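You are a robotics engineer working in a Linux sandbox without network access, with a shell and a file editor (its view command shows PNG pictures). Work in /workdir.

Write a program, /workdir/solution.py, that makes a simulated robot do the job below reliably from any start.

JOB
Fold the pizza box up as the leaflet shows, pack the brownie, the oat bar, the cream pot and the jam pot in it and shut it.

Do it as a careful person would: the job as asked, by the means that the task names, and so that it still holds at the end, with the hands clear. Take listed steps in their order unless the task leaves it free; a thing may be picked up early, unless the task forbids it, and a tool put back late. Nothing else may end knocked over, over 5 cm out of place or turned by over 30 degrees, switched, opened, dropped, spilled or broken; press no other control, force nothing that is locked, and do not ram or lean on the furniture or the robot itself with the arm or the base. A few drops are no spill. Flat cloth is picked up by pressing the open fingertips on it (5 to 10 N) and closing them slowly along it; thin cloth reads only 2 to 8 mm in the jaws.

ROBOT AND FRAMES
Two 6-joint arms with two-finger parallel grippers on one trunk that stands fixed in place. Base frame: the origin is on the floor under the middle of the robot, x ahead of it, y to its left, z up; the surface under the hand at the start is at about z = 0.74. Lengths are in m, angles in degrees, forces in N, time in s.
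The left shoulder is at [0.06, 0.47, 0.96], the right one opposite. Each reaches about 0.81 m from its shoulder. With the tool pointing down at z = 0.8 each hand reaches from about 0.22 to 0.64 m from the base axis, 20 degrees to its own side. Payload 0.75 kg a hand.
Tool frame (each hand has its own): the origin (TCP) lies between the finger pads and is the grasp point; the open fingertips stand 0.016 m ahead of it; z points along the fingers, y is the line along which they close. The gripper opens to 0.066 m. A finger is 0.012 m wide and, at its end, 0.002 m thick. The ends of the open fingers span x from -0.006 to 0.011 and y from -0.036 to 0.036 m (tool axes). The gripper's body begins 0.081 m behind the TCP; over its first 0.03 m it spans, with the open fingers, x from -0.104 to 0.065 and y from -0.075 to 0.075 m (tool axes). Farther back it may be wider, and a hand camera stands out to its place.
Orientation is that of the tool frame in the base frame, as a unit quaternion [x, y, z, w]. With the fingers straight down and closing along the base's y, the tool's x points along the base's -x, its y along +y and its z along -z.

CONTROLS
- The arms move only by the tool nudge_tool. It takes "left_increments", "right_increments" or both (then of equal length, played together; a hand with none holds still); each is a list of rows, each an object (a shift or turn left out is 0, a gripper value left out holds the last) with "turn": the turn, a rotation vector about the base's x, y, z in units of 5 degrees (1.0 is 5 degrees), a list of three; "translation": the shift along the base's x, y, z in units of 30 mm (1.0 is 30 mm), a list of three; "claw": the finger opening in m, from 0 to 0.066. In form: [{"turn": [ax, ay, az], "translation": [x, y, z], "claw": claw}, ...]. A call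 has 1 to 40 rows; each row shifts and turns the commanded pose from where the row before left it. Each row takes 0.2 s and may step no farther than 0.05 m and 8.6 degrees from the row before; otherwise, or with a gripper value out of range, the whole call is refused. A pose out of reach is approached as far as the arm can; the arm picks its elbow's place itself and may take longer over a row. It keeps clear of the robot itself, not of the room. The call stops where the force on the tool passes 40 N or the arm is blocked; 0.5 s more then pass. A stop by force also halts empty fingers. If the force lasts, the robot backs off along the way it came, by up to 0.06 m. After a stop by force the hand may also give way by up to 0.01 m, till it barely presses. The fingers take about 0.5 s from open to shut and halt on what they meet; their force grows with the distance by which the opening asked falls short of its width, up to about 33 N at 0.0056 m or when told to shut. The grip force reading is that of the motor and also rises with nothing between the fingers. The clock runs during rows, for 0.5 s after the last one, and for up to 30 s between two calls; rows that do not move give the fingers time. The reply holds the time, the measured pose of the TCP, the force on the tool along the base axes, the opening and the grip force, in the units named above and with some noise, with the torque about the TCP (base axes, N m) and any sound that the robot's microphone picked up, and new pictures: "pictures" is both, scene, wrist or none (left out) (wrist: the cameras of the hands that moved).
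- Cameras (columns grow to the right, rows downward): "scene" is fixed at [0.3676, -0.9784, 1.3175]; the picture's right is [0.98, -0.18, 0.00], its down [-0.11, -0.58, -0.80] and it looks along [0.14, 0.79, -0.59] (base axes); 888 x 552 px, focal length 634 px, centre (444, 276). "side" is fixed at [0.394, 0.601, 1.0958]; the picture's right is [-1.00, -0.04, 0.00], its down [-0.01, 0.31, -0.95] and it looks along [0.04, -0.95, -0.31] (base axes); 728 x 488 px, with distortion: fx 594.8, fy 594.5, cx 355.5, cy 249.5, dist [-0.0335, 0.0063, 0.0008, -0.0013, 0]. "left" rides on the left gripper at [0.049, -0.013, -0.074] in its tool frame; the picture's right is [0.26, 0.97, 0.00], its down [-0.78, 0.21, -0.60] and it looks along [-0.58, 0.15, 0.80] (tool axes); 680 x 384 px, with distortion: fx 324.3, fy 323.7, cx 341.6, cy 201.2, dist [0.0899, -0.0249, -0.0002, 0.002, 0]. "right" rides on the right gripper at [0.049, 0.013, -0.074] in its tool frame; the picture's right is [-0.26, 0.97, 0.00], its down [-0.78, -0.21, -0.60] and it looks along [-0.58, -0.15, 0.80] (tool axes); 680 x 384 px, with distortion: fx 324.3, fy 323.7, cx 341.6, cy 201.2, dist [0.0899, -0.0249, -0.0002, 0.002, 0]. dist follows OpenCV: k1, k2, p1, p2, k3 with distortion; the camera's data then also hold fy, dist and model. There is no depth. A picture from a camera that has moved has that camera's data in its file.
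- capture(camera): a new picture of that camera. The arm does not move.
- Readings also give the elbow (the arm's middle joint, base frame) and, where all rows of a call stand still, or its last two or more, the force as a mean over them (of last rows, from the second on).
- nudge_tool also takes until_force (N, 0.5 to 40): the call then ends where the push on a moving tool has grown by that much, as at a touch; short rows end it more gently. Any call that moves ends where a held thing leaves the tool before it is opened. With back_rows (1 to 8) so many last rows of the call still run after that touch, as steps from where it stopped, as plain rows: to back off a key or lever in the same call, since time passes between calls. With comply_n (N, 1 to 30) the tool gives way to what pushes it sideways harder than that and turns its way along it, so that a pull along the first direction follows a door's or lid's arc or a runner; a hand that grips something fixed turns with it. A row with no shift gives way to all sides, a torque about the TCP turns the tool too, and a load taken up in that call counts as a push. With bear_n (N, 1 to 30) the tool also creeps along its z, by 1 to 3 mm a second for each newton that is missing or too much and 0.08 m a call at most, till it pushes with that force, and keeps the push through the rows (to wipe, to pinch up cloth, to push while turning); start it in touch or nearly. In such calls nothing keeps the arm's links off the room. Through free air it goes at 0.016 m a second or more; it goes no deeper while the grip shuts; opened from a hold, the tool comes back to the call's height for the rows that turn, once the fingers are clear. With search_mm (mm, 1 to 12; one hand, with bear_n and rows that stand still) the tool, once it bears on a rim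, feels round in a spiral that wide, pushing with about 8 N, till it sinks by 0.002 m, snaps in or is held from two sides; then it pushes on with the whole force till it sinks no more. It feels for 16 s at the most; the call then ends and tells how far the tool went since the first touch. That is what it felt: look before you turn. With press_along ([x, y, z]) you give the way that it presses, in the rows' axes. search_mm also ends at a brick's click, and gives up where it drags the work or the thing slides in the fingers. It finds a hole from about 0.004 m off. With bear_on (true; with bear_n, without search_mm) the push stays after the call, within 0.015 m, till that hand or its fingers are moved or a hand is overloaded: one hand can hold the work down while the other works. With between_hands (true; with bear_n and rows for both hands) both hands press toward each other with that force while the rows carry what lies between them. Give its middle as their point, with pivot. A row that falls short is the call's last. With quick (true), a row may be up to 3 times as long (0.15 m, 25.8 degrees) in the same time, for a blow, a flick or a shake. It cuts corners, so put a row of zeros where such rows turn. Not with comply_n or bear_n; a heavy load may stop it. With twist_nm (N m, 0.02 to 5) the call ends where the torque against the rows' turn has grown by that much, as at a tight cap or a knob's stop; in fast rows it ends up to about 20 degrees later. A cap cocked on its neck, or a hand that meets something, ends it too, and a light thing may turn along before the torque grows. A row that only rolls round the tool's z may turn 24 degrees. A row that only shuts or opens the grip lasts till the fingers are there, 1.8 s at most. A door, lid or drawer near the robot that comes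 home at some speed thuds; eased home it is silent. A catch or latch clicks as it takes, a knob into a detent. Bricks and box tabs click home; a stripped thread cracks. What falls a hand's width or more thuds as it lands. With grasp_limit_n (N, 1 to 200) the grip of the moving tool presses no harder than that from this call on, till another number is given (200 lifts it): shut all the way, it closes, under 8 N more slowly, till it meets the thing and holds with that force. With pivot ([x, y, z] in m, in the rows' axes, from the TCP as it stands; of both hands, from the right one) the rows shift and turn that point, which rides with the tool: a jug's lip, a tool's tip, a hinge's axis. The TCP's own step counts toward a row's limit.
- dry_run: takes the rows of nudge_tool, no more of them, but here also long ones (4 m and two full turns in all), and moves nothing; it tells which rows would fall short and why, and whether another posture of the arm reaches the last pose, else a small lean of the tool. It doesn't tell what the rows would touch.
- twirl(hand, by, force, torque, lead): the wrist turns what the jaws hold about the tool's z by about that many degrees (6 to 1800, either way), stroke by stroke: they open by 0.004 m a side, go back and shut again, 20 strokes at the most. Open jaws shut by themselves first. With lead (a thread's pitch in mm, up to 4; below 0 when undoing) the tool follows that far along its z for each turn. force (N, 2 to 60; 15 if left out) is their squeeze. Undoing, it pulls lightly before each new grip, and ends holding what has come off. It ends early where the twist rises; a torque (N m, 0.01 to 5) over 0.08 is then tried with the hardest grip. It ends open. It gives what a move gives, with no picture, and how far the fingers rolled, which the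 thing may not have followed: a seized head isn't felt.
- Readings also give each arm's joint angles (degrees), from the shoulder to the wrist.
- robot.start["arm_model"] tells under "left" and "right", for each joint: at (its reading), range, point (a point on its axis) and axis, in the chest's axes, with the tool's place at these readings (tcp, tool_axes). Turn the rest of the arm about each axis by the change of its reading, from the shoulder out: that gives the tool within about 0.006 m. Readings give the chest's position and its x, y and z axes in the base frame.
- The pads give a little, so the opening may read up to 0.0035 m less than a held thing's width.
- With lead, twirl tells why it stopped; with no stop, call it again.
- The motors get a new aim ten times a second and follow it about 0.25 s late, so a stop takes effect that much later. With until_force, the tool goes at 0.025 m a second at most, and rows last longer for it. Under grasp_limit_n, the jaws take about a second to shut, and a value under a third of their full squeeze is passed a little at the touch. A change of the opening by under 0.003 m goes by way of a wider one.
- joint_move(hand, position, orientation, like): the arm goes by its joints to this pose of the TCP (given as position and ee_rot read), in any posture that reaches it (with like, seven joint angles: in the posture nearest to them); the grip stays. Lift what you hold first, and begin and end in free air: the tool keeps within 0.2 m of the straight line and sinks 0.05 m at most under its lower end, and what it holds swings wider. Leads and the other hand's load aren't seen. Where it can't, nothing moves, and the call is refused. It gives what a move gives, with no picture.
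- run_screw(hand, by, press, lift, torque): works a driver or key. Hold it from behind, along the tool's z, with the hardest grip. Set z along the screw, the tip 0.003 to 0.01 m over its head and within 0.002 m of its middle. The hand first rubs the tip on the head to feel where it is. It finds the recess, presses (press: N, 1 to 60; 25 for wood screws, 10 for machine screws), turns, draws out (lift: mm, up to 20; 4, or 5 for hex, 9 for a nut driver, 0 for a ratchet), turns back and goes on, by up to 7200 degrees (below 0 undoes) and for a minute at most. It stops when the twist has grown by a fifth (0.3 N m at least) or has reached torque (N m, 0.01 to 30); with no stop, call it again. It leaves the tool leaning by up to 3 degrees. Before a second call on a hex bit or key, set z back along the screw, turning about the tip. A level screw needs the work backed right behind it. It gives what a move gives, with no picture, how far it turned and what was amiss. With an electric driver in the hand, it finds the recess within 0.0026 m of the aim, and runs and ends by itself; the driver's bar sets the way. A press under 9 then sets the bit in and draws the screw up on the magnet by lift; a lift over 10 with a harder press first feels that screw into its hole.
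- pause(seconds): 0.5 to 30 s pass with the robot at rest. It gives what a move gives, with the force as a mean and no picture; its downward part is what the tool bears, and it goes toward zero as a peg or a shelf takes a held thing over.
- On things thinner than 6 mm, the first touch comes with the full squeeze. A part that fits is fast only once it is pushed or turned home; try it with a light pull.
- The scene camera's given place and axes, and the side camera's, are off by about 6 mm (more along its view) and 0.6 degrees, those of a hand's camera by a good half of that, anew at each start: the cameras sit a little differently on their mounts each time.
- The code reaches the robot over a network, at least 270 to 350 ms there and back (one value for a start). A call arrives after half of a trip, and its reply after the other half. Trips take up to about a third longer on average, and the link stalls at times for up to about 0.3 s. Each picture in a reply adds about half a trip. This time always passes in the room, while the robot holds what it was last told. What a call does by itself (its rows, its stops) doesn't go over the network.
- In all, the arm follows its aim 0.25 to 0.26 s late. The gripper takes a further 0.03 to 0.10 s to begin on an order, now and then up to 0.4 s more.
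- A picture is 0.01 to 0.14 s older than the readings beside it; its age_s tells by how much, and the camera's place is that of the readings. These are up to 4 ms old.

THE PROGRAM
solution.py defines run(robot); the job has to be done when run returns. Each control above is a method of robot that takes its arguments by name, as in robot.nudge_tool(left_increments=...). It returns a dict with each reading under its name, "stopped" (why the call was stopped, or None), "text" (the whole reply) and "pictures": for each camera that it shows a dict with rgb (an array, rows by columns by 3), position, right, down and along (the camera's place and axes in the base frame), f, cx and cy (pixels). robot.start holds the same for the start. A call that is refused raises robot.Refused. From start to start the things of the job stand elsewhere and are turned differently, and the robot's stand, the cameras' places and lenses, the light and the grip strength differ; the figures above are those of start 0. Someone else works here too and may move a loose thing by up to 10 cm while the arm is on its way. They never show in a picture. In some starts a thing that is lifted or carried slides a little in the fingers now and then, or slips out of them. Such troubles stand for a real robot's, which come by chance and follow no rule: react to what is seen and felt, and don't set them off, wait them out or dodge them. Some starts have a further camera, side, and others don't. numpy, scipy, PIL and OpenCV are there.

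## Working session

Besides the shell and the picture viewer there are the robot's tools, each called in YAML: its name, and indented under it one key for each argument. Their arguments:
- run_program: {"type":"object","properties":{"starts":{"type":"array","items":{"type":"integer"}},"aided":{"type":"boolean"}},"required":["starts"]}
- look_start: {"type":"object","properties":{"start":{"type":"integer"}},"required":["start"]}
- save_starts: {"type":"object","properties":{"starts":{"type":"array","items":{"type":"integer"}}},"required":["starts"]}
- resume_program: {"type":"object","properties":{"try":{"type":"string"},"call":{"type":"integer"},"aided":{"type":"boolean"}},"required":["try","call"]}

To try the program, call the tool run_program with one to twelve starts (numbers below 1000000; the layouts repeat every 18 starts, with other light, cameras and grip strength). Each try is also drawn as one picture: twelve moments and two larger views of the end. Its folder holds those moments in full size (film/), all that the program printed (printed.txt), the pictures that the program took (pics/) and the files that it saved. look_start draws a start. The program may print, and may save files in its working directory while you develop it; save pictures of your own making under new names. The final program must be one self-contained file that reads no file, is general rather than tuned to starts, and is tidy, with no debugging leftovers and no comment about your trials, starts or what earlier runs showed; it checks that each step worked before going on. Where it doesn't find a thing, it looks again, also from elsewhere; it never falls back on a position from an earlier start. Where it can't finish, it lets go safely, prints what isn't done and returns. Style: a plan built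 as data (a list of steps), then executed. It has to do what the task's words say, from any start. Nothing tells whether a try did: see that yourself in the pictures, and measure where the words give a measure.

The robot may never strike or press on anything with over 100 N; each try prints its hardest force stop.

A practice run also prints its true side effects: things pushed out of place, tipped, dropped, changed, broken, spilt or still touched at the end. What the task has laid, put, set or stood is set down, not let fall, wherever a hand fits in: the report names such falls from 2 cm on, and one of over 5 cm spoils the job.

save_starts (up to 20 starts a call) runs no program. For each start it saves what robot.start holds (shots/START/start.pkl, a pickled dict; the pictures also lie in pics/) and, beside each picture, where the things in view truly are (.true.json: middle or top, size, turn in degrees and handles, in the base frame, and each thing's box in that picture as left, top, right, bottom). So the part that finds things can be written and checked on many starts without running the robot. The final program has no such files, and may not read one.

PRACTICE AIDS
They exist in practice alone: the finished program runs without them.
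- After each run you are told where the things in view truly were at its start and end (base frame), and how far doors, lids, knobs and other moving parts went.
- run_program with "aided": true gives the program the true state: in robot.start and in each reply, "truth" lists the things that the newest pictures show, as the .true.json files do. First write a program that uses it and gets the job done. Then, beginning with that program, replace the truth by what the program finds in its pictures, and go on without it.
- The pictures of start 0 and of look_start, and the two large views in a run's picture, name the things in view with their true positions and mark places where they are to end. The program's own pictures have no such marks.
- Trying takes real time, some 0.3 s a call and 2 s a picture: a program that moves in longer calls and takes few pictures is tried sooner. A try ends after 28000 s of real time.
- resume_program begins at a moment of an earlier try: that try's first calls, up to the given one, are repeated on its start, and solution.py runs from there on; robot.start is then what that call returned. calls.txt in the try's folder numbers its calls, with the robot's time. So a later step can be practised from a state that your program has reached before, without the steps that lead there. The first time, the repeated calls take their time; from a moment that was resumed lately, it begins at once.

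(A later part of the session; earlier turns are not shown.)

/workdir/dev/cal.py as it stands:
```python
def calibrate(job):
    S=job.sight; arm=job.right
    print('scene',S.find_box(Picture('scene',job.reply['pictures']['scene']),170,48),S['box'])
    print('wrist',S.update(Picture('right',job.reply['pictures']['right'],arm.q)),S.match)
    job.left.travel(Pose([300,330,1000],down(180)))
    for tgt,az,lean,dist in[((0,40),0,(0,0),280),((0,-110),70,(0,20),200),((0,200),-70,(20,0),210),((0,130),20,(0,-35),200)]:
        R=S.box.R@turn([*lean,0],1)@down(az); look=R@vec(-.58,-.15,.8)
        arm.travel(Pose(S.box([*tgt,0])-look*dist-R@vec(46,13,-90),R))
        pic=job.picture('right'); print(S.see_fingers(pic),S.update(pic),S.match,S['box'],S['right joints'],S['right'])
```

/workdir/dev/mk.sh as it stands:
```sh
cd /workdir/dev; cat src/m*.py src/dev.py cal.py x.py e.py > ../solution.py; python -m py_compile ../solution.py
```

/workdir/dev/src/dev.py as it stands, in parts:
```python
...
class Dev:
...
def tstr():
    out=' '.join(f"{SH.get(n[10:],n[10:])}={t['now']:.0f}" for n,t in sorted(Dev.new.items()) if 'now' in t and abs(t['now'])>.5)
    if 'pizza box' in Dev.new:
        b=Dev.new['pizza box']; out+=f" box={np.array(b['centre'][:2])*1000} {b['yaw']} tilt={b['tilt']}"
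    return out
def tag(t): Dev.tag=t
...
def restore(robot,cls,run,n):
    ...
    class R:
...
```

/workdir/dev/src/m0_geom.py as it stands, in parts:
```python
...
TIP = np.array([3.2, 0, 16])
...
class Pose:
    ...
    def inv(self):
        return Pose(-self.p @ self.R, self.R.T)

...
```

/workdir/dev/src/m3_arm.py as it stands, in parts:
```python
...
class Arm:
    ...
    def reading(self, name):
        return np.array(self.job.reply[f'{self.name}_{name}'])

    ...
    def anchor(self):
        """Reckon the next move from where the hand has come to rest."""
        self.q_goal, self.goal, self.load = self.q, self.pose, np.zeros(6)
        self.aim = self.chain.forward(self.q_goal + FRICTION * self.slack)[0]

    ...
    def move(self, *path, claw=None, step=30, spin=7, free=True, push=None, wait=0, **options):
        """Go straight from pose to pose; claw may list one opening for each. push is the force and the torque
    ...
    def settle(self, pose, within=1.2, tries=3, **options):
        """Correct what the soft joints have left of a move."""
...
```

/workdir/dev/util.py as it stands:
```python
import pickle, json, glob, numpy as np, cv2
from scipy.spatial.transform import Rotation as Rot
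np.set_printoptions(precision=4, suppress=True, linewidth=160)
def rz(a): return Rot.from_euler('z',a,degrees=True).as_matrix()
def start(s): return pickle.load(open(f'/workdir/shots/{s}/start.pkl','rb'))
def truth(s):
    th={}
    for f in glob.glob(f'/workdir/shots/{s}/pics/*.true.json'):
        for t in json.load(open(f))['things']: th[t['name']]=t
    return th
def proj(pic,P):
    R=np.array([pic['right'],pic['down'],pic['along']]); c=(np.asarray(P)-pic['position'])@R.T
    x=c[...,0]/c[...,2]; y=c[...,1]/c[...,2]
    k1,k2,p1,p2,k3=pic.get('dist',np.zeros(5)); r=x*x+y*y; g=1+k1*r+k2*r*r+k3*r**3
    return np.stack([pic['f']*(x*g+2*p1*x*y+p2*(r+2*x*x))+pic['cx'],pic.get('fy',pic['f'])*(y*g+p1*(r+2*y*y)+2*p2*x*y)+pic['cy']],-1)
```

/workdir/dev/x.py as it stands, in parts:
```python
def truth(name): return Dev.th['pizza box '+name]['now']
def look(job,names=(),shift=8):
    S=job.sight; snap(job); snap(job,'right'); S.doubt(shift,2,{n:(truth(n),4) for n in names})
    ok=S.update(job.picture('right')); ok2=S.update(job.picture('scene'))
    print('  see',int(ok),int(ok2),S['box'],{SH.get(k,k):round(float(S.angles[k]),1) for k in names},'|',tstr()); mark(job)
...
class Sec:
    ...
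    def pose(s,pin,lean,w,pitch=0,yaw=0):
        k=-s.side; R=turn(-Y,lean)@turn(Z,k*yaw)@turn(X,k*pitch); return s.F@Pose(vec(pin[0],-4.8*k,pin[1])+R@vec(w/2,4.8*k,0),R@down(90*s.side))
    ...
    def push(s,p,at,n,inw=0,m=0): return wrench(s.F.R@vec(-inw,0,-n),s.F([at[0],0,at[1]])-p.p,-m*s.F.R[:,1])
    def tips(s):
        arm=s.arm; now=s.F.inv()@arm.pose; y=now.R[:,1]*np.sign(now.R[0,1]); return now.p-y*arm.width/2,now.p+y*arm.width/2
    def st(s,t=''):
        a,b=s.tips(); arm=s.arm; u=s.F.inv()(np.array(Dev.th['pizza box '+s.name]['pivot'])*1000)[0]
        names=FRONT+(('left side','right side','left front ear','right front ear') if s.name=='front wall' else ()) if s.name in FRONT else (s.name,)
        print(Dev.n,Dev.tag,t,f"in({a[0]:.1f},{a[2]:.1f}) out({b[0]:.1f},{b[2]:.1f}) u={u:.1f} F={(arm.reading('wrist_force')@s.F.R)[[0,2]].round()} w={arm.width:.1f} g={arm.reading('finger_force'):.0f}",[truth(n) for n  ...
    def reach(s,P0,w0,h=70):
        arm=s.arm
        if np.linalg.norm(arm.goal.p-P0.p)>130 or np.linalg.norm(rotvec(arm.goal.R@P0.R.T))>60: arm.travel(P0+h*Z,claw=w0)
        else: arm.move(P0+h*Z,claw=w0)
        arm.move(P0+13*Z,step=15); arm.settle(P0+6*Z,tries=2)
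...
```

resume_program:
  try: "041_start0"
  call: 148
  aided: true

```text
start 0: the program ran to its end; ended at 382 s after 92 calls; force stops 0; side effects: none; picture: runs/045_start0/film.png
truly, at the start (base frame, m): pizza box middle [0.462, -0.25, 0.741], turned 169.0 degrees; brownie middle [0.557, 0.09, 0.757], turned -98.0 degrees; pizza box inside top [0.462, -0.252, 0.743], turned 169.0 degrees; oat bar middle [0.535, 0.0, 0.755], turned -15.0 degrees; cream pot middle [0.449, 0.113, 0.755], turned -102.0 degrees; jam pot middle [0.431, 0.025, 0.755], turned -102.0 degrees; pizza box right side middle [0.356, -0.23, 0.741], turned to 0.0 degrees (shut 90.0, open 0.0); pizza box right front ear middle [0.378, -0.116, 0.741], turned to -0.0 degrees (shut 90.0, open 0.0); pizza box front wall middle [0.484, -0.139, 0.741], turned to -0.0 degrees (shut 90.0, open 0.0); pizza box wall top middle [0.488, -0.114, 0.741], turned to 0.0 degrees (shut 90.0, open 0.0); pizza box right back ear middle [0.335, -0.34, 0.741], turned to 0.0 degrees (shut 90.0, open 0.0); pizza box back wall middle [0.441, -0.361, 0.741], turned to -0.0 degrees (shut 90.0, open 0.0); pizza box inner wall middle [0.493, -0.09, 0.741], turned to 0.0 degrees (shut 90.0, open 0.0); snack tray middle [0.494, 0.057, 0.742], turned -102.0 degrees; pizza box left side middle [0.569, -0.27, 0.741], turned to 0.0 degrees (shut 90.0, open 0.0); pizza box left front ear middle [0.59, -0.157, 0.741], turned to -0.0 degrees (shut 90.0, open 0.0)
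truly, at the end (base frame, m): pizza box middle [0.41, -0.246, 0.742], turned 166.0 degrees; brownie middle [0.557, 0.09, 0.757], turned -98.0 degrees; pizza box inside top [0.41, -0.248, 0.743], turned 166.0 degrees; oat bar middle [0.535, 0.0, 0.755], turned -15.0 degrees; cream pot middle [0.449, 0.113, 0.755], turned -102.0 degrees; jam pot middle [0.431, 0.025, 0.755], turned -102.0 degrees; pizza box left lid wing middle [0.452, -0.487, 0.742], turned to 0.1 degrees (shut 90.0, open 0.0); pizza box lid middle [0.357, -0.461, 0.741], turned to 0.1 degrees (shut 90.0, open 0.0); pizza box left back ear middle [0.473, -0.377, 0.763], turned to -10.5 degrees (shut 90.0, open 0.0); pizza box lid flap middle [0.332, -0.561, 0.742], turned to 0.4 degrees (shut 90.0, open 0.0); pizza box back wall middle [0.383, -0.356, 0.742], turned to -0.1 degrees (shut 90.0, open 0.0); pizza box right lid wing middle [0.261, -0.44, 0.742], turned to 0.0 degrees (shut 90.0, open 0.0); pizza box right back ear middle [0.291, -0.331, 0.763], turned to -19.3 degrees (shut 90.0, open 0.0); pizza box left side middle [0.495, -0.267, 0.763], turned to 86.8 degrees (shut 90.0, open 0.0); pizza box right side middle [0.325, -0.225, 0.763], turned to 88.1 degrees (shut 90.0, open 0.0); blue tea towel middle [0.45, 0.394, 0.767], its own corners [[0.509, 0.474, 0.75], [0.459, 0.427, 0.745], [0.368, 0.312, 0.746], [0.485, 0.405, 0.773]], 19% lying open
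truly, parts that move: pizza box right side turns from 90 (shut) to 0 (open) degrees: 0 at the start, 0 to 88.4 on the way, 88.1 at the end; pizza box right front ear turns from 90 (shut) to 0 (open) degrees: -0 at the start, -19.3 to -0 on the way, -19.3 at the end; pizza box front wall turns from 90 (shut) to 0 (open) degrees: -0 at the start, -0 to 0.4 on the way, 0.4 at the end; pizza box wall top turns from 90 (shut) to 0 (open) degrees: 0 at the start, -0.1 to 0 on the way, -0.1 at the end; pizza box right back ear turns from 90 (shut) to 0 (open) degrees: 0 at the start, -19.4 to 0 on the way, -19.3 at the end; pizza box back wall turns from 90 (shut) to 0 (open) degrees: -0 at the start, -0.3 to -0 on the way, -0.1 at the end; pizza box inner wall turns from 90 (shut) to 0 (open) degrees: 0 at the start, 0 to 0 on the way, -0 at the end; pizza box left side turns from 90 (shut) to 0 (open) degrees: 0 at the start, 0 to 87.1 on the way, 86.8 at the end
155 G14 in24 P0 d0 s-1 squeeze in(-21.1,3.2) out(33.9,0.8) u=0.9 F=[10. 12.] w=55.1 g=12 [0.6]
5.5/z3.7/y1.2/M464/Fx13/g13 10.4/z6.5/y1.0/M529/Fx12/g12 11.2/z7.0/y1.0/M568/Fx12/g12 12.0/z7.5/y1.0/M610/Fx11/g12 12.3/z7.7/y0.7/M577/Fx11/g12 12.4/z7.9/y0.8/M589/Fx10/g12 0.1/z7.4/y1.0/M207/Fx4/g0
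162 G14 in24 P0 d0 s-1 end in(-22.6,2.9) out(24.6,7.4) u=-1.0 F=[ 4. 15.] w=47.4 g=0 [0.1]
  see 1 1 [ 429.4 -254.7  740.4  170.7] {'LW': -0.3} | LBE=-11 LS=87 RBE=-19 RS=88 box=[ 432. -254.] 170.0 tilt=0
MARK 168  t=290
174 G14 in7 P0 d0 s-1 squeeze in(-6.6,3.2) out(34.7,0.6) u=0.9 F=[12. 13.] w=41.4 g=12 [0.4]
5.7/z3.4/y-0.2/M344/Fx12/g12 11.1/z6.6/y-0.1/M464/Fx12/g13 11.6/z6.8/y-0.0/M510/Fx12/g13 12.7/z7.4/y-0.1/M541/Fx10/g13 13.2/z8.0/y0.2/M538/Fx12/g12 13.8/z8.5/y0.2/M517/Fx13/g12 0.2/z6.9/y0.2/M188/Fx4/g0
181 G14 in7 P0 d0 s-1 end in(-6.8,2.7) out(23.2,6.9) u=0.9 F=[ 4. 17.] w=30.3 g=0 [0.2]
  see 1 1 [ 422.6 -251.   740.4  169.1] {'LW': 0.5} | LBE=-11 LS=87 RBE=-19 RS=88 box=[ 425. -251.] 169.0 tilt=0
MARK 187  t=313
193 G16 in24 P0 d1.2 s-1 squeeze in(-17.8,3.2) out(31.7,0.2) u=-2.0 F=[13. 12.] w=49.6 g=6 [0.5]
5.4/z3.3/y-0.1/M396/Fx11/g5 10.1/z5.9/y-0.1/M513/Fx11/g4 10.5/z6.3/y-0.2/M436/Fx10/g4 0.9/z6.3/y0.1/M122/Fx5/g0
197 G16 in24 P0 d1.2 s-1 end in(-21.1,2.7) out(26.9,6.3) u=-5.0 F=[ 5. 14.] w=48.1 g=0 [0.9]
  see 1 1 [ 413.6 -247.8  740.4  167.8] {'LW': 0.3} | LBE=-11 LS=87 RBE=-19 RS=88 box=[ 416. -248.] 168.0 tilt=0
MARK 203  t=331
209 G14 in24 P0 d0 s-1 squeeze in(-25.2,3.3) out(35.4,1.1) u=1.8 F=[10. 13.] w=60.7 g=12 [1.6]
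6.5/z3.9/y-0.2/M528/Fx11/g11 11.5/z6.7/y-0.5/M570/Fx12/g13 12.4/z7.3/y-0.5/M604/Fx11/g12 13.1/z7.7/y-0.5/M590/Fx11/g12 13.9/z8.2/y-0.2/M594/Fx11/g12 14.3/z8.8/y-0.3/M564/Fx11/g12 0.1/z7.1/y-0.7/M379/Fx5/g0
216 G14 in24 P0 d0 s-1 end in(-24.4,2.8) out(22.4,7.1) u=2.8 F=[ 5. 15.] w=47.0 g=0 [0.1]
  see 1 1 [ 410.8 -247.   740.3  167.2] {'LW': -0.6} | LBE=-11 LS=87 RBE=-19 RS=88 box=[ 413. -248.] 167.0 tilt=0
MARK 222  t=353
228 G14 in24 P0 d0 s1 squeeze in(-22.7,3.4) out(35.3,0.7) u=1.9 F=[12. 12.] w=58.1 g=13 [0.3]
5.0/z3.1/y0.2/M385/Fx11/g12 10.8/z6.9/y0.4/M554/Fx11/g13 11.1/z7.0/y0.3/M383/Fx10/g13 12.1/z7.7/y0.3/M599/Fx11/g13 12.7/z8.0/y0.1/M590/Fx11/g13 0.1/z6.8/y0.5/M256/Fx3/g0
234 G14 in24 P0 d0 s1 end in(-23.5,2.9) out(23.8,6.8) u=1.0 F=[ 3. 17.] w=47.4 g=0 [0.1]
  see 1 1 [ 408.3 -245.7  740.4  166.4] {'LW': -0.3} | LBE=-10 LS=87 RBE=-19 RS=88 box=[ 410. -246.] 166.0 tilt=0
MARK 240  t=380
```

```bash
cd /workdir/dev; cat > e.py <<'E'
def trial(job,name,L,G,inside=24,N=22,P=0,deep=0,side=None,step=2,top=15.5):
    arm=job.right; c=Sec(job,name,side=side,leans=(0,10)); tag(f'G{G} in{inside} P{P} d{deep} s{c.side}'); pin=(-inside,3.3); w=L+inside-2.5
    kw=dict(free=False,pictures='wrist'); l0=-np.degrees((3+deep)/w); w0=min(66,w+7)
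    P0=c.pose(pin,l0,w0); c.reach(P0,w0,30); arm.move(P0+.5*Z,step=4,free=False)
    arm.move(P0,wait=2,push=c.push(P0,pin,N),free=False)
    P1=c.pose(pin,l0,w); arm.move(P1,claw=w-14,wait=5,push=c.push(P1,pin,N,P),grasp_limit_n=G,**kw); c.st('squeeze')
    out=[]; k=L/w
    for l in [l0+6*k]+list(np.arange(l0+10*k,16,step*k)):
        if arm.reading('finger_force')<3 or truth(name)>top: break
        P1=c.pose(pin,l,w); arm.move(P1,push=c.push(P1,pin,N,P,100+5*l),**kw)
        a,b=c.tips(); F=arm.reading('wrist_force'); T=arm.reading('torque')*1000; now=arm.pose; tcp=now(-TIP)
        M=(T+np.cross(tcp-c.F(a),F))@c.F.R[:,1]
        out.append(f"{truth(name):.1f}/z{b[2]:.1f}/M{M:.0f}/Fx{F@c.F.R[:,0]:.0f}/g{arm.reading('finger_force'):.0f}")
    print(' '.join(out)); c.st('end')
    arm.move(arm.goal,claw=66,push=c.push(arm.goal,pin,8),free=False,wait=2,grasp_limit_n=200); arm.move(P0+80*Z); look(job,(name,))
def catch(job,name,L):
    arm=job.right; c=Sec(job,name,leans=(0,10)); tag('catch'); kw=dict(free=False,pictures='wrist')
    def at(u,z): return c.pose((u-66*np.cos(np.radians(5)),z+66*np.sin(np.radians(5))),-5,66)
    c.reach(at(L+5,0),66,30)
    for u,z in((L+5,0),(L-10,3)):
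        arm.move(at(u,8),free=False); arm.move(at(u,z+.5),step=3,free=False)
        for n in(4,10,20):
            arm.move(at(u,z),wait=2,push=c.push(at(u,z),(u,z),n),free=False); print(u,n,c.tips()[1],arm.reading('wrist_force'))
        arm.move(at(u,8),push=np.zeros(6),free=False)
    for z in(3.4,2.8,2.2,1.6,1):
        arm.move(at(L+5,8)); arm.move(at(L+5,z),step=3); arm.settle(at(L+5,z),within=.3); z0=c.tips()[1]
        arm.move(at(L-5,z),step=3,**kw); print(z0,c.tips()[1],tstr()[-40:]); arm.move(at(L+5,z+1))
        if abs(c.F.inv()(np.array(Dev.th['pizza box '+name]['pivot'])*1000)[0])>2.5: break
    arm.move(arm.goal+80*Z); look(job,(name,))
def main(robot):
    job=restore(robot,Cell,'041',148); Dev.loud=False
    catch(job,'left lid wing',35.8)
    for d in(-2,-1,0,1,2.5):
        try: trial(job,'right lid wing',35.8,14,deep=d)
        except Trouble as e: print(e); job.right.anchor()
        if truth('right lid wing')>2.5: break
E
sh mk.sh
```

```text
(no output)
```

resume_program:
  try: "041_start0"
  call: 148
  aided: true

```text
start 0: the program ran to its end; ended at 396 s after 106 calls; force stops 3, the hardest at 49 N; side effects: none; picture: runs/046_start0/film.png
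truly, at the start (base frame, m): pizza box middle [0.462, -0.25, 0.741], turned 169.0 degrees; brownie middle [0.557, 0.09, 0.757], turned -98.0 degrees; pizza box inside top [0.462, -0.252, 0.743], turned 169.0 degrees; oat bar middle [0.535, 0.0, 0.755], turned -15.0 degrees; cream pot middle [0.449, 0.113, 0.755], turned -102.0 degrees; jam pot middle [0.431, 0.025, 0.755], turned -102.0 degrees; pizza box right side middle [0.356, -0.23, 0.741], turned to 0.0 degrees (shut 90.0, open 0.0); pizza box right front ear middle [0.378, -0.116, 0.741], turned to -0.0 degrees (shut 90.0, open 0.0); pizza box front wall middle [0.484, -0.139, 0.741], turned to -0.0 degrees (shut 90.0, open 0.0); pizza box wall top middle [0.488, -0.114, 0.741], turned to 0.0 degrees (shut 90.0, open 0.0); pizza box right back ear middle [0.335, -0.34, 0.741], turned to 0.0 degrees (shut 90.0, open 0.0); pizza box back wall middle [0.441, -0.361, 0.741], turned to -0.0 degrees (shut 90.0, open 0.0); pizza box inner wall middle [0.493, -0.09, 0.741], turned to 0.0 degrees (shut 90.0, open 0.0); snack tray middle [0.494, 0.057, 0.742], turned -102.0 degrees; pizza box left side middle [0.569, -0.27, 0.741], turned to 0.0 degrees (shut 90.0, open 0.0); pizza box left front ear middle [0.59, -0.157, 0.741], turned to -0.0 degrees (shut 90.0, open 0.0)
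truly, at the end (base frame, m): pizza box middle [0.435, -0.257, 0.742], turned 168.0 degrees; brownie middle [0.557, 0.09, 0.757], turned -98.0 degrees; pizza box inside top [0.435, -0.259, 0.743], turned 168.0 degrees; oat bar middle [0.535, 0.0, 0.755], turned -15.0 degrees; cream pot middle [0.449, 0.113, 0.755], turned -102.0 degrees; jam pot middle [0.431, 0.025, 0.755], turned -102.0 degrees; pizza box right lid wing middle [0.293, -0.456, 0.742], turned to 1.3 degrees (shut 90.0, open 0.0); pizza box lid middle [0.39, -0.473, 0.741], turned to 0.0 degrees (shut 90.0, open 0.0); pizza box right back ear middle [0.319, -0.346, 0.763], turned to -19.3 degrees (shut 90.0, open 0.0); pizza box lid flap middle [0.368, -0.575, 0.742], turned to 0.4 degrees (shut 90.0, open 0.0); pizza box back wall middle [0.412, -0.368, 0.742], turned to -0.0 degrees (shut 90.0, open 0.0); pizza box left lid wing middle [0.485, -0.497, 0.742], turned to 0.6 degrees (shut 90.0, open 0.0); pizza box left back ear middle [0.502, -0.386, 0.763], turned to -10.6 degrees (shut 90.0, open 0.0); pizza box right side middle [0.35, -0.239, 0.763], turned to 88.1 degrees (shut 90.0, open 0.0); pizza box left side middle [0.521, -0.275, 0.763], turned to 86.5 degrees (shut 90.0, open 0.0); blue tea towel middle [0.45, 0.394, 0.767], its own corners [[0.509, 0.474, 0.75], [0.459, 0.427, 0.745], [0.368, 0.312, 0.746], [0.485, 0.405, 0.773]], 19% lying open
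truly, parts that move: pizza box right side turns from 90 (shut) to 0 (open) degrees: 0 at the start, 0 to 88.4 on the way, 88.1 at the end; pizza box right front ear turns from 90 (shut) to 0 (open) degrees: -0 at the start, -19.3 to -0 on the way, -19.3 at the end; pizza box front wall turns from 90 (shut) to 0 (open) degrees: -0 at the start, -0 to 0.4 on the way, 0.4 at the end; pizza box wall top turns from 90 (shut) to 0 (open) degrees: 0 at the start, -0.1 to 0 on the way, -0.1 at the end; pizza box right back ear turns from 90 (shut) to 0 (open) degrees: 0 at the start, -19.4 to 0 on the way, -19.3 at the end; pizza box back wall turns from 90 (shut) to 0 (open) degrees: -0 at the start, -0.2 to -0 on the way, -0 at the end; pizza box inner wall turns from 90 (shut) to 0 (open) degrees: 0 at the start, 0 to 0 on the way, -0 at the end; pizza box left side turns from 90 (shut) to 0 (open) degrees: 0 at the start, 0 to 87.1 on the way, 86.5 at the end
. 14.] w=44.8 g=2 [-0.3]
184 G14 in24 P0 d-2 s1 r p=[ 91.8 232.6   4.6] d=[ 5.7  0.6 -0. ] dr=[-0.1 -1.4 -0.1] F=[ 3.  1. 10.] T=[ 0.  6. -0.] w=64.8 g=0.1 stopped in row 2 (right hand): the force on the tool passed its limit at 45 N (the reading  
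  see 1 1 [ 430.3 -255.1  740.3  169.4] {'RW': -0.4} | LBE=-11 LS=87 RBE=-19 RS=88 box=[ 433. -255.] 169.0 tilt=0
MARK 189  t=316
196 G14 in24 P0 d-1 s1 squeeze in(-21.9,2.4) out(36.9,1.0) u=1.7 F=[ 5. 20.] w=58.8 g=11 [0.3]
200 G14 in24 P0 d-1 s1 r p=[ 89.7 232.1   6.9] d=[3.7 0.1 0.3] dr=[ 0.1 -1.3  0.2] F=[1. 0. 2.] T=[ 0.  1. -0.] w=52.9 g=0.5 stopped in row 1 (right hand): the force on the tool passed its limit at 45 N (the reading  LBE=-11 LS=87 RBE=-19 RS=88 box=[ 430. -255.] 168.0 tilt=0
4.2/z5.2/M360/Fx7/g12 8.2/z7.5/M420/Fx5/g13 9.9/z8.5/M478/Fx7/g12 -0.5/z10.7/M101/Fx1/g0
200 G14 in24 P0 d-1 s1 end in(-18.0,3.2) out(34.3,10.7) u=4.9 F=[1. 2.] w=52.9 g=0 [-0.5]
  see 1 1 [ 432.6 -256.1  740.2  168.7] {'RW': -0.1} | LBE=-11 LS=87 RBE=-19 RS=88 box=[ 435. -256.] 168.0 tilt=0
MARK 206  t=338
213 G14 in24 P0 d0 s1 squeeze in(-20.3,2.6) out(37.4,0.3) u=2.3 F=[ 4. 20.] w=57.7 g=12 [0.5]
6.3/z3.8/M320/Fx3/g12 10.5/z6.7/M483/Fx6/g13 -0.0/z7.1/M307/Fx2/g0
216 G14 in24 P0 d0 s1 end in(-18.6,3.1) out(30.8,7.1) u=3.5 F=[ 2. 16.] w=49.6 g=0 [-0.0]
217 G14 in24 P0 d0 s1 r p=[ 93.2 232.7   6.1] d=[7.1 0.7 0.6] dr=[ 0.1 -1.6 -0.1] F=[ 6. -1. 15.] T=[ 0.  7. -0.] w=64.4 g=0.0 stopped in row 2 (right hand): the force on the tool passed its limit at 49 N (the reading  
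  see 1 1 [ 432.5 -256.3  740.2  168.5] {'RW': 0.5} | LBE=-11 LW=1 LS=87 RBE=-19 RS=88 box=[ 435. -256.] 168.0 tilt=0
MARK 222  t=356
228 G14 in24 P0 d1 s1 squeeze in(-25.1,2.7) out(36.2,-1.4) u=0.7 F=[ 4. 19.] w=61.4 g=12 [0.9]
7.1/z2.8/M419/Fx4/g12 11.9/z5.8/M511/Fx5/g13 13.4/z6.7/M582/Fx6/g12 16.0/z8.1/M563/Fx5/g12
232 G14 in24 P0 d1 s1 end in(-25.0,2.9) out(35.5,8.1) u=0.7 F=[ 5. 21.] w=60.7 g=12 [16.0]
  see 1 1 [ 432.3 -256.4  740.1  168.5] {'RW': 0.8} | LBE=-11 LW=1 LS=87 RBE=-19 RW=1 RS=88 box=[ 434. -257.] 168.0 tilt=0
MARK 238  t=375
244 G14 in24 P0 d2.5 s1 squeeze in(-23.5,2.6) out(36.5,-2.9) u=1.4 F=[ 7. 22.] w=60.3 g=12 [1.4]
7.9/z1.2/M369/Fx7/g13 11.9/z3.8/M469/Fx8/g12 14.1/z5.2/M558/Fx6/g12 16.2/z6.5/M545/Fx6/g11
248 G14 in24 P0 d2.5 s1 end in(-23.4,3.2) out(36.1,6.5) u=1.4 F=[ 6. 19.] w=59.6 g=11 [16.2]
  see 1 1 [ 433.1 -256.6  740.1  168.4] {'RW': 1.3} | LBE=-11 LW=1 LS=86 RBE=-19 RW=1 RS=88 box=[ 435. -257.] 168.0 tilt=0
MARK 254  t=394
```

```bash
cd /workdir/runs; head -24 046_start0/printed.txt | cut -c1-220
```

```text
40.8 4 [40.6  0.1  0.2] [ 3.1 -0.4 11.7]
40.8 10 [40.8 -0.   0.2] [-0.4  1.  17.5]
40.8 20 [41.  -0.   0.1] [ 8.8  0.1 24.6]
25.799999999999997 4 [24.8  1.6  2.9] [ 0.3 -0.5 13.1]
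25.799999999999997 10 [25.   1.6  2.8] [ 4.  -0.5 17.6]
25.799999999999997 20 [25.1  1.5  2.6] [ 5.4 -1.  24.9]
[41.7  0.3  3.1] [29.2 -0.1  1.8] -19 RS=88 box=[ 432. -255.] 169.0 tilt=0
  see 1 1 [ 429.4 -254.7  740.4  169.8] {'LW': -0.2} | LBE=-11 LS=87 RBE=-19 RS=88 box=[ 432. -255.] 169.0 tilt=0
MARK 175  t=298
182 G14 in24 P0 d-2 s1 squeeze in(-21.2,1.9) out(37.6,1.5) u=2.2 F=[ 8. 22.] w=58.8 g=12 [0.4]
-0.3/z4.7/M242/Fx-1/g2
183 G14 in24 P0 d-2 s1 end in(-17.5,2.4) out(27.2,4.7) u=5.3 F=[-1. 14.] w=44.8 g=2 [-0.3]
184 G14 in24 P0 d-2 s1 r p=[ 91.8 232.6   4.6] d=[ 5.7  0.6 -0. ] dr=[-0.1 -1.4 -0.1] F=[ 3.  1. 10.] T=[ 0.  6. -0.] w=64.8 g=0.1 stopped in row 2 (right hand): the force on the tool passed its limit at 45 N (the readin
  see 1 1 [ 430.3 -255.1  740.3  169.4] {'RW': -0.4} | LBE=-11 LS=87 RBE=-19 RS=88 box=[ 433. -255.] 169.0 tilt=0
MARK 189  t=316
196 G14 in24 P0 d-1 s1 squeeze in(-21.9,2.4) out(36.9,1.0) u=1.7 F=[ 5. 20.] w=58.8 g=11 [0.3]
200 G14 in24 P0 d-1 s1 r p=[ 89.7 232.1   6.9] d=[3.7 0.1 0.3] dr=[ 0.1 -1.3  0.2] F=[1. 0. 2.] T=[ 0.  1. -0.] w=52.9 g=0.5 stopped in row 1 (right hand): the force on the tool passed its limit at 45 N (the reading  LBE
4.2/z5.2/M360/Fx7/g12 8.2/z7.5/M420/Fx5/g13 9.9/z8.5/M478/Fx7/g12 -0.5/z10.7/M101/Fx1/g0
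200 G14 in24 P0 d-1 s1 end in(-18.0,3.2) out(34.3,10.7) u=4.9 F=[1. 2.] w=52.9 g=0 [-0.5]
  see 1 1 [ 432.6 -256.1  740.2  168.7] {'RW': -0.1} | LBE=-11 LS=87 RBE=-19 RS=88 box=[ 435. -256.] 168.0 tilt=0
MARK 206  t=338
213 G14 in24 P0 d0 s1 squeeze in(-20.3,2.6) out(37.4,0.3) u=2.3 F=[ 4. 20.] w=57.7 g=12 [0.5]
6.3/z3.8/M320/Fx3/g12 10.5/z6.7/M483/Fx6/g13 -0.0/z7.1/M307/Fx2/g0
216 G14 in24 P0 d0 s1 end in(-18.6,3.1) out(30.8,7.1) u=3.5 F=[ 2. 16.] w=49.6 g=0 [-0.0]
```

```bash
cd /workdir/dev; cat > e.py <<'E'
def trial(job,name,L,G,mode='',inside=24,N=22,P=0,side=None,top=16.5):
    arm=job.right; c=Sec(job,name,side=side,leans=(0,10)); tag(f'{mode} G{G}'); pin=(-inside,3.1); w=L+inside-2.5
    kw=dict(free=False,pictures='wrist'); l0=-np.degrees(3.3/w); w0=min(66,w+7); k=L/w; out=[]; pitch=yaw=0
    def go(l,pitch=0,yaw=0,claw=None,**o):
        P1=c.pose(pin,l,w,pitch,yaw); r=arm.move(P1,claw=claw,push=c.push(P1,pin,N,P,100+5*l if l>l0 else 0),spin=3,**kw,**o)
        now=c.F.inv()@arm.pose; y=now.R[:,1]*np.sign(now.R[0,1]); b=now.p+y*arm.width/2; zs=[(b+s*4.8*now.R[:,0])[2] for s in(1,-1)]
        out.append(f"{truth(name):.1f}/B{zs[0]:.1f}/A{zs[1]:.1f}/w{arm.width:.1f}/g{arm.reading('finger_force'):.0f}"); return not r['stopped']
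    P0=c.pose(pin,l0,w0); c.reach(P0,w0,30); arm.move(P0+.5*Z,step=4,free=False)
    arm.move(P0,wait=2,push=c.push(P0,pin,N),free=False)
    go(l0,claw=w-14,wait=5,grasp_limit_n=min(G,14))
    if G>14: go(l0+3*k,grasp_limit_n=(G+14)/2); go(l0+5*k,grasp_limit_n=G)
    go(l0+7.5*k); l=l0+10*k
    if mode=='walk':
        for pitch,yaw in((6,0),(12,0),(18,0),(18,-3)): go(l0+7.5*k-np.degrees(9.6*np.sin(np.radians(pitch))/w),pitch,yaw)
        l=l0+7*k
    if mode=='ratchet':
        go(l0+10.5*k); go(l0+3*k); go(l0+3*k,claw=w+4,wait=3); go(l0-.5,wait=1); go(l0-.5,claw=w-14,wait=5); go(l0+5*k)
    for l in np.arange(l,16,2.2*k):
        if arm.reading('finger_force')<3 or truth(name)>top or not go(l,pitch,yaw): break
    print(Dev.tag,' '.join(out))
    arm.move(arm.goal,claw=arm.width+5,push=c.push(arm.goal,pin,3),free=False,wait=2,grasp_limit_n=200); arm.move(P0+80*Z); look(job,(name,))
def main(robot):
    job=restore(robot,Cell,'041',148); Dev.loud=False
    for kw in(dict(G=27,N=18),dict(G=14,mode='walk'),dict(G=14,mode='ratchet')):
        try: trial(job,'left lid wing',35.8,**kw)
        except Trouble as e: print(e); job.right.anchor()
E
sh mk.sh
```

```text
(no output)
```

resume_program:
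  try: "041_start0"
  call: 148
  aided: true

```text
start 0: the program ran to its end; ended at 350 s after 65 calls; force stops 0; side effects: none; picture: runs/047_start0/film.png
truly, at the start (base frame, m): pizza box middle [0.462, -0.25, 0.741], turned 169.0 degrees; brownie middle [0.557, 0.09, 0.757], turned -98.0 degrees; pizza box inside top [0.462, -0.252, 0.743], turned 169.0 degrees; oat bar middle [0.535, 0.0, 0.755], turned -15.0 degrees; cream pot middle [0.449, 0.113, 0.755], turned -102.0 degrees; jam pot middle [0.431, 0.025, 0.755], turned -102.0 degrees; pizza box right side middle [0.356, -0.23, 0.741], turned to 0.0 degrees (shut 90.0, open 0.0); pizza box right front ear middle [0.378, -0.116, 0.741], turned to -0.0 degrees (shut 90.0, open 0.0); pizza box front wall middle [0.484, -0.139, 0.741], turned to -0.0 degrees (shut 90.0, open 0.0); pizza box wall top middle [0.488, -0.114, 0.741], turned to 0.0 degrees (shut 90.0, open 0.0); pizza box right back ear middle [0.335, -0.34, 0.741], turned to 0.0 degrees (shut 90.0, open 0.0); pizza box back wall middle [0.441, -0.361, 0.741], turned to -0.0 degrees (shut 90.0, open 0.0); pizza box inner wall middle [0.493, -0.09, 0.741], turned to 0.0 degrees (shut 90.0, open 0.0); snack tray middle [0.494, 0.057, 0.742], turned -102.0 degrees; pizza box left side middle [0.569, -0.27, 0.741], turned to 0.0 degrees (shut 90.0, open 0.0); pizza box left front ear middle [0.59, -0.157, 0.741], turned to -0.0 degrees (shut 90.0, open 0.0)
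truly, at the end (base frame, m): pizza box middle [0.42, -0.252, 0.742], turned 169.0 degrees; brownie middle [0.557, 0.09, 0.757], turned -98.0 degrees; pizza box inside top [0.42, -0.254, 0.743], turned 169.0 degrees; oat bar middle [0.535, 0.0, 0.755], turned -15.0 degrees; cream pot middle [0.449, 0.113, 0.755], turned -102.0 degrees; jam pot middle [0.431, 0.025, 0.755], turned -102.0 degrees; pizza box left lid wing middle [0.476, -0.491, 0.742], turned to 0.1 degrees (shut 90.0, open 0.0); pizza box left back ear middle [0.49, -0.38, 0.763], turned to -10.6 degrees (shut 90.0, open 0.0); pizza box lid middle [0.379, -0.47, 0.741], turned to 0.0 degrees (shut 90.0, open 0.0); pizza box lid flap middle [0.36, -0.571, 0.742], turned to 0.3 degrees (shut 90.0, open 0.0); pizza box back wall middle [0.399, -0.364, 0.742], turned to -0.0 degrees (shut 90.0, open 0.0); pizza box right lid wing middle [0.282, -0.454, 0.742], turned to 0.0 degrees (shut 90.0, open 0.0); pizza box left side middle [0.507, -0.269, 0.763], turned to 86.8 degrees (shut 90.0, open 0.0); pizza box right back ear middle [0.306, -0.344, 0.763], turned to -19.3 degrees (shut 90.0, open 0.0); pizza box right side middle [0.335, -0.236, 0.763], turned to 88.1 degrees (shut 90.0, open 0.0); blue tea towel middle [0.45, 0.394, 0.767], its own corners [[0.509, 0.474, 0.75], [0.459, 0.427, 0.745], [0.368, 0.312, 0.746], [0.485, 0.405, 0.773]], 19% lying open
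truly, parts that move: pizza box right side turns from 90 (shut) to 0 (open) degrees: 0 at the start, 0 to 88.4 on the way, 88.1 at the end; pizza box right front ear turns from 90 (shut) to 0 (open) degrees: -0 at the start, -19.3 to -0 on the way, -19.3 at the end; pizza box front wall turns from 90 (shut) to 0 (open) degrees: -0 at the start, -0 to 0.4 on the way, 0.4 at the end; pizza box wall top turns from 90 (shut) to 0 (open) degrees: 0 at the start, -0.1 to 0 on the way, -0.1 at the end; pizza box right back ear turns from 90 (shut) to 0 (open) degrees: 0 at the start, -19.4 to 0 on the way, -19.3 at the end; pizza box back wall turns from 90 (shut) to 0 (open) degrees: -0 at the start, -0.2 to -0 on the way, -0 at the end; pizza box inner wall turns from 90 (shut) to 0 (open) degrees: 0 at the start, 0 to 0 on the way, -0 at the end; pizza box left side turns from 90 (shut) to 0 (open) degrees: 0 at the start, 0 to 87.1 on the way, 86.8 at the end
 G27 0.7/B0.8/A0.8/w57.0/g13 3.1/B2.2/A2.3/w47.0/g8 4.6/B3.1/A3.2/w46.6/g8 6.9/B4.6/A4.6/w46.6/g7 8.3/B5.4/A5.4/w46.6/g7 0.6/B6.3/A6.3/w44.0/g0
  see 1 1 [ 428.7 -254.3  740.4  170.6] {'LW': -0.2} | LBE=-11 LW=1 LS=87 RBE=-19 RS=88 box=[ 431. -254.] 170.0 tilt=0
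MARK 166  t=287
walk G14 0.6/B0.4/A0.4/w59.6/g12 8.2/B4.7/A4.7/w59.6/g14 5.2/B3.5/A4.5/w59.6/g13 3.3/B2.4/A4.4/w59.6/g14 1.7/B1.6/A4.5/w59.6/g13 1.6/B2.0/A4.9/w57.7/g10 5.7/B4.4/A7.3/w57.0/g12 8.1/B5.7/A8.7/w57.0/g13 10.0/B6.9/A9.9/w56.6/g12 0.5/B6.1/A9.1/w43.3/g1
  see 1 1 [ 428.3 -253.8  740.4  169.9] {'LW': 0.1} | LBE=-11 LS=87 RBE=-19 RS=88 box=[ 431. -254.] 170.0 tilt=0
MARK 188  t=315
ratchet G14 0.5/B0.4/A0.4/w54.0/g12 7.3/B4.5/A4.5/w54.0/g12 9.6/B5.6/A5.6/w54.0/g11 1.7/B1.5/A1.5/w52.5/g12 1.5/B1.0/A1.0/w62.2/g1 1.5/B0.1/A0.2/w61.1/g0 1.5/B0.4/A0.4/w45.5/g8 5.9/B2.8/A2.9/w45.1/g7 9.8/B5.4/A5.4/w45.1/g6 11.8/B6.5/A6.5/w44.8/g7 13.2/B7.3/A7.4/w44.8/g6 14.2/B8.5/A8.5/w44.8/g6 0.1/B9.1/A9.2/w42.2/g0
  see 1 1 [ 418.5 -251.9  740.4  169.6] {'LW': -0.3} | LBE=-11 LS=87 RBE=-19 RS=88 box=[ 420. -252.] 169.0 tilt=0
MARK 213  t=348
```

```bash
cd /workdir/dev; cat > e.py <<'E'
def trial(job,name,L,G,rel,inside=22,N=24,P=2,side=None,top=16.5):
    arm=job.right; c=Sec(job,name,side=side,leans=(0,10)); tag(f'rel{rel} G{G}'); pin=(-inside,3.0); w=L+inside-2.5
    kw=dict(free=False,pictures='wrist'); l0=-np.degrees(3/w); w0=min(66,w+7); k=L/w; out=[]
    def go(l,w,claw=None,P=P,**o):
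        P1=c.pose(pin,l,w); r=arm.move(P1,claw=claw,push=c.push(P1,pin,N,P,100+5*l if l>l0 else 0),spin=3,**kw,**o)
        out.append(f"{truth(name):.1f}/z{c.tips()[1][2]:.1f}/w{arm.width:.1f}/g{arm.reading('finger_force'):.0f}"); return not r['stopped']
    P0=c.pose(pin,l0,w0); c.reach(P0,w0,30); arm.move(P0+.5*Z,step=4,free=False)
    arm.move(P0,wait=2,push=c.push(P0,pin,N),free=False)
    go(l0,w,claw=w-14,wait=5,grasp_limit_n=8,P=0); w=arm.width
    go(l0+rel*k,w,P=0); go(l0+rel*k,w+4,claw=w+4,wait=2,P=0); go(l0,w+4,P=0,wait=1); go(l0,w,claw=w-14,wait=4,grasp_limit_n=G)
    for l in np.arange(l0+10*k,16,3.5*k):
        if arm.reading('finger_force')<3 or truth(name)>top or not go(l,w): break
    if arm.reading('finger_force')>3 and top<20: go(l0,w)
    print(Dev.tag,' '.join(out))
    arm.move(arm.goal,claw=arm.width+5,push=c.push(arm.goal,pin,3),free=False,wait=2,grasp_limit_n=200); arm.move(P0+80*Z); look(job,(name,))
def main(robot):
    job=restore(robot,Cell,'041',148); Dev.loud=False
    for kw in(dict(G=13,rel=2.5,top=15),dict(G=13,rel=6,top=15),dict(G=13,rel=4,top=30)):
        try: trial(job,'left lid wing',35.8,**kw)
        except Trouble as e: print(e); job.right.anchor()
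E
sh mk.sh
```

```text
(no output)
```

resume_program:
  try: "041_start0"
  call: 148
  aided: true

```text
start 0: the program ran to its end; ended at 348 s after 61 calls; force stops 0; side effects: none; picture: runs/048_start0/film.png
truly, at the start (base frame, m): pizza box middle [0.462, -0.25, 0.741], turned 169.0 degrees; brownie middle [0.557, 0.09, 0.757], turned -98.0 degrees; pizza box inside top [0.462, -0.252, 0.743], turned 169.0 degrees; oat bar middle [0.535, 0.0, 0.755], turned -15.0 degrees; cream pot middle [0.449, 0.113, 0.755], turned -102.0 degrees; jam pot middle [0.431, 0.025, 0.755], turned -102.0 degrees; pizza box right side middle [0.356, -0.23, 0.741], turned to 0.0 degrees (shut 90.0, open 0.0); pizza box right front ear middle [0.378, -0.116, 0.741], turned to -0.0 degrees (shut 90.0, open 0.0); pizza box front wall middle [0.484, -0.139, 0.741], turned to -0.0 degrees (shut 90.0, open 0.0); pizza box wall top middle [0.488, -0.114, 0.741], turned to 0.0 degrees (shut 90.0, open 0.0); pizza box right back ear middle [0.335, -0.34, 0.741], turned to 0.0 degrees (shut 90.0, open 0.0); pizza box back wall middle [0.441, -0.361, 0.741], turned to -0.0 degrees (shut 90.0, open 0.0); pizza box inner wall middle [0.493, -0.09, 0.741], turned to 0.0 degrees (shut 90.0, open 0.0); snack tray middle [0.494, 0.057, 0.742], turned -102.0 degrees; pizza box left side middle [0.569, -0.27, 0.741], turned to 0.0 degrees (shut 90.0, open 0.0); pizza box left front ear middle [0.59, -0.157, 0.741], turned to -0.0 degrees (shut 90.0, open 0.0)
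truly, at the end (base frame, m): pizza box middle [0.419, -0.253, 0.742], turned 170.0 degrees; brownie middle [0.557, 0.09, 0.757], turned -98.0 degrees; pizza box inside top [0.419, -0.254, 0.743], turned 170.0 degrees; oat bar middle [0.535, 0.0, 0.755], turned -15.0 degrees; cream pot middle [0.449, 0.113, 0.755], turned -102.0 degrees; jam pot middle [0.431, 0.025, 0.755], turned -102.0 degrees; pizza box left lid wing middle [0.478, -0.49, 0.744], turned to 10.0 degrees (shut 90.0, open 0.0); pizza box lid middle [0.382, -0.471, 0.741], turned to 0.1 degrees (shut 90.0, open 0.0); pizza box left back ear middle [0.491, -0.379, 0.763], turned to -10.6 degrees (shut 90.0, open 0.0); pizza box lid flap middle [0.365, -0.573, 0.742], turned to 0.3 degrees (shut 90.0, open 0.0); pizza box back wall middle [0.4, -0.364, 0.742], turned to -0.1 degrees (shut 90.0, open 0.0); pizza box right lid wing middle [0.284, -0.457, 0.742], turned to 0.0 degrees (shut 90.0, open 0.0); pizza box right back ear middle [0.306, -0.346, 0.763], turned to -19.3 degrees (shut 90.0, open 0.0); pizza box left side middle [0.505, -0.267, 0.763], turned to 86.8 degrees (shut 90.0, open 0.0); pizza box right side middle [0.333, -0.238, 0.763], turned to 88.2 degrees (shut 90.0, open 0.0); blue tea towel middle [0.45, 0.394, 0.767], its own corners [[0.509, 0.474, 0.75], [0.459, 0.427, 0.745], [0.368, 0.312, 0.746], [0.485, 0.405, 0.773]], 19% lying open
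truly, parts that move: pizza box right side turns from 90 (shut) to 0 (open) degrees: 0 at the start, 0 to 88.4 on the way, 88.2 at the end; pizza box right front ear turns from 90 (shut) to 0 (open) degrees: -0 at the start, -19.3 to -0 on the way, -19.3 at the end; pizza box front wall turns from 90 (shut) to 0 (open) degrees: -0 at the start, -0 to 0.4 on the way, 0.4 at the end; pizza box wall top turns from 90 (shut) to 0 (open) degrees: 0 at the start, -0.1 to 0 on the way, -0.1 at the end; pizza box right back ear turns from 90 (shut) to 0 (open) degrees: 0 at the start, -19.4 to 0 on the way, -19.3 at the end; pizza box back wall turns from 90 (shut) to 0 (open) degrees: -0 at the start, -0.2 to -0 on the way, -0.1 at the end; pizza box inner wall turns from 90 (shut) to 0 (open) degrees: 0 at the start, 0 to 0 on the way, -0 at the end; pizza box left side turns from 90 (shut) to 0 (open) degrees: 0 at the start, 0 to 87.1 on the way, 86.8 at the end
rel2.5 G13 0.3/z0.5/w54.8/g9 2.8/z1.8/w54.8/g9 1.3/z1.2/w58.5/g0 1.3/z0.0/w58.1/g0 1.6/z0.6/w54.0/g13 11.0/z6.0/w53.6/g12 14.3/z7.9/w53.3/g11 18.2/z10.1/w52.9/g12 1.0/z0.2/w51.1/g7
  see 1 1 [ 427.9 -255.2  740.4  171.2] {'LW': 2.4} | LBE=-11 LW=3 LS=87 RBE=-19 RS=88 box=[ 430. -255.] 171.0 tilt=0
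MARK 169  t=293
rel6 G13 3.2/z0.5/w55.1/g6 8.8/z3.9/w54.8/g6 4.9/z3.6/w58.5/g0 4.9/z-0.0/w58.5/g0 5.3/z0.6/w52.9/g11 14.4/z5.9/w52.5/g12 17.8/z7.8/w52.2/g12 4.8/z0.2/w51.4/g9
  see 1 1 [ 421.6 -253.6  740.4  170.8] {'LW': 4.2} | LBE=-11 LW=5 LS=87 RBE=-19 RS=88 box=[ 424. -254.] 171.0 tilt=0
MARK 188  t=319
rel4 G13 4.8/z0.4/w56.2/g9 8.7/z2.5/w56.2/g9 5.5/z2.5/w59.9/g0 5.5/z-0.1/w59.9/g0 5.8/z0.5/w55.9/g13 15.8/z6.6/w55.5/g11 19.6/z8.5/w55.1/g14 22.7/z10.3/w54.8/g12 26.5/z12.3/w54.4/g10 30.7/z14.7/w54.0/g12
  see 1 1 [ 416.6 -252.3  740.4  170.7] {'LW': 9.3} | LBE=-11 LW=10 LS=87 RBE=-19 RS=88 box=[ 419. -253.] 170.0 tilt=0
MARK 209  t=346
```

```bash
cd /workdir/dev; cat > top.py <<'E'
from util import *
ims=[]
for s in range(18):
    st=start(s); pic=st['pictures']['scene']
    xs,ys=np.meshgrid(np.arange(.0,.95,.0035),np.arange(.55,-.8,-.0035))
    uv=proj(pic,np.dstack([xs,ys,np.full_like(xs,.74)])).astype(np.float32)
    im=cv2.remap(pic['rgb'][:,:,::-1].copy(),uv[...,0],uv[...,1],cv2.INTER_LINEAR)
    P=lambda x,y:(int(x/.0035),int((.55-y)/.0035))
    for sy in(.47,-.47): cv2.circle(im,P(.06,sy),int(.56/.0035),(0,255,0),1); cv2.circle(im,P(.06,sy),int(.27/.0035),(0,200,255),1)
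    cv2.putText(im,str(s),(4,20),0,.7,(0,0,255),2); ims.append(im)
cv2.imwrite('a.png',np.vstack([np.hstack(ims[i:i+6]) for i in(0,6,12)]))
E
python top.py
```

```text
(no output)
```

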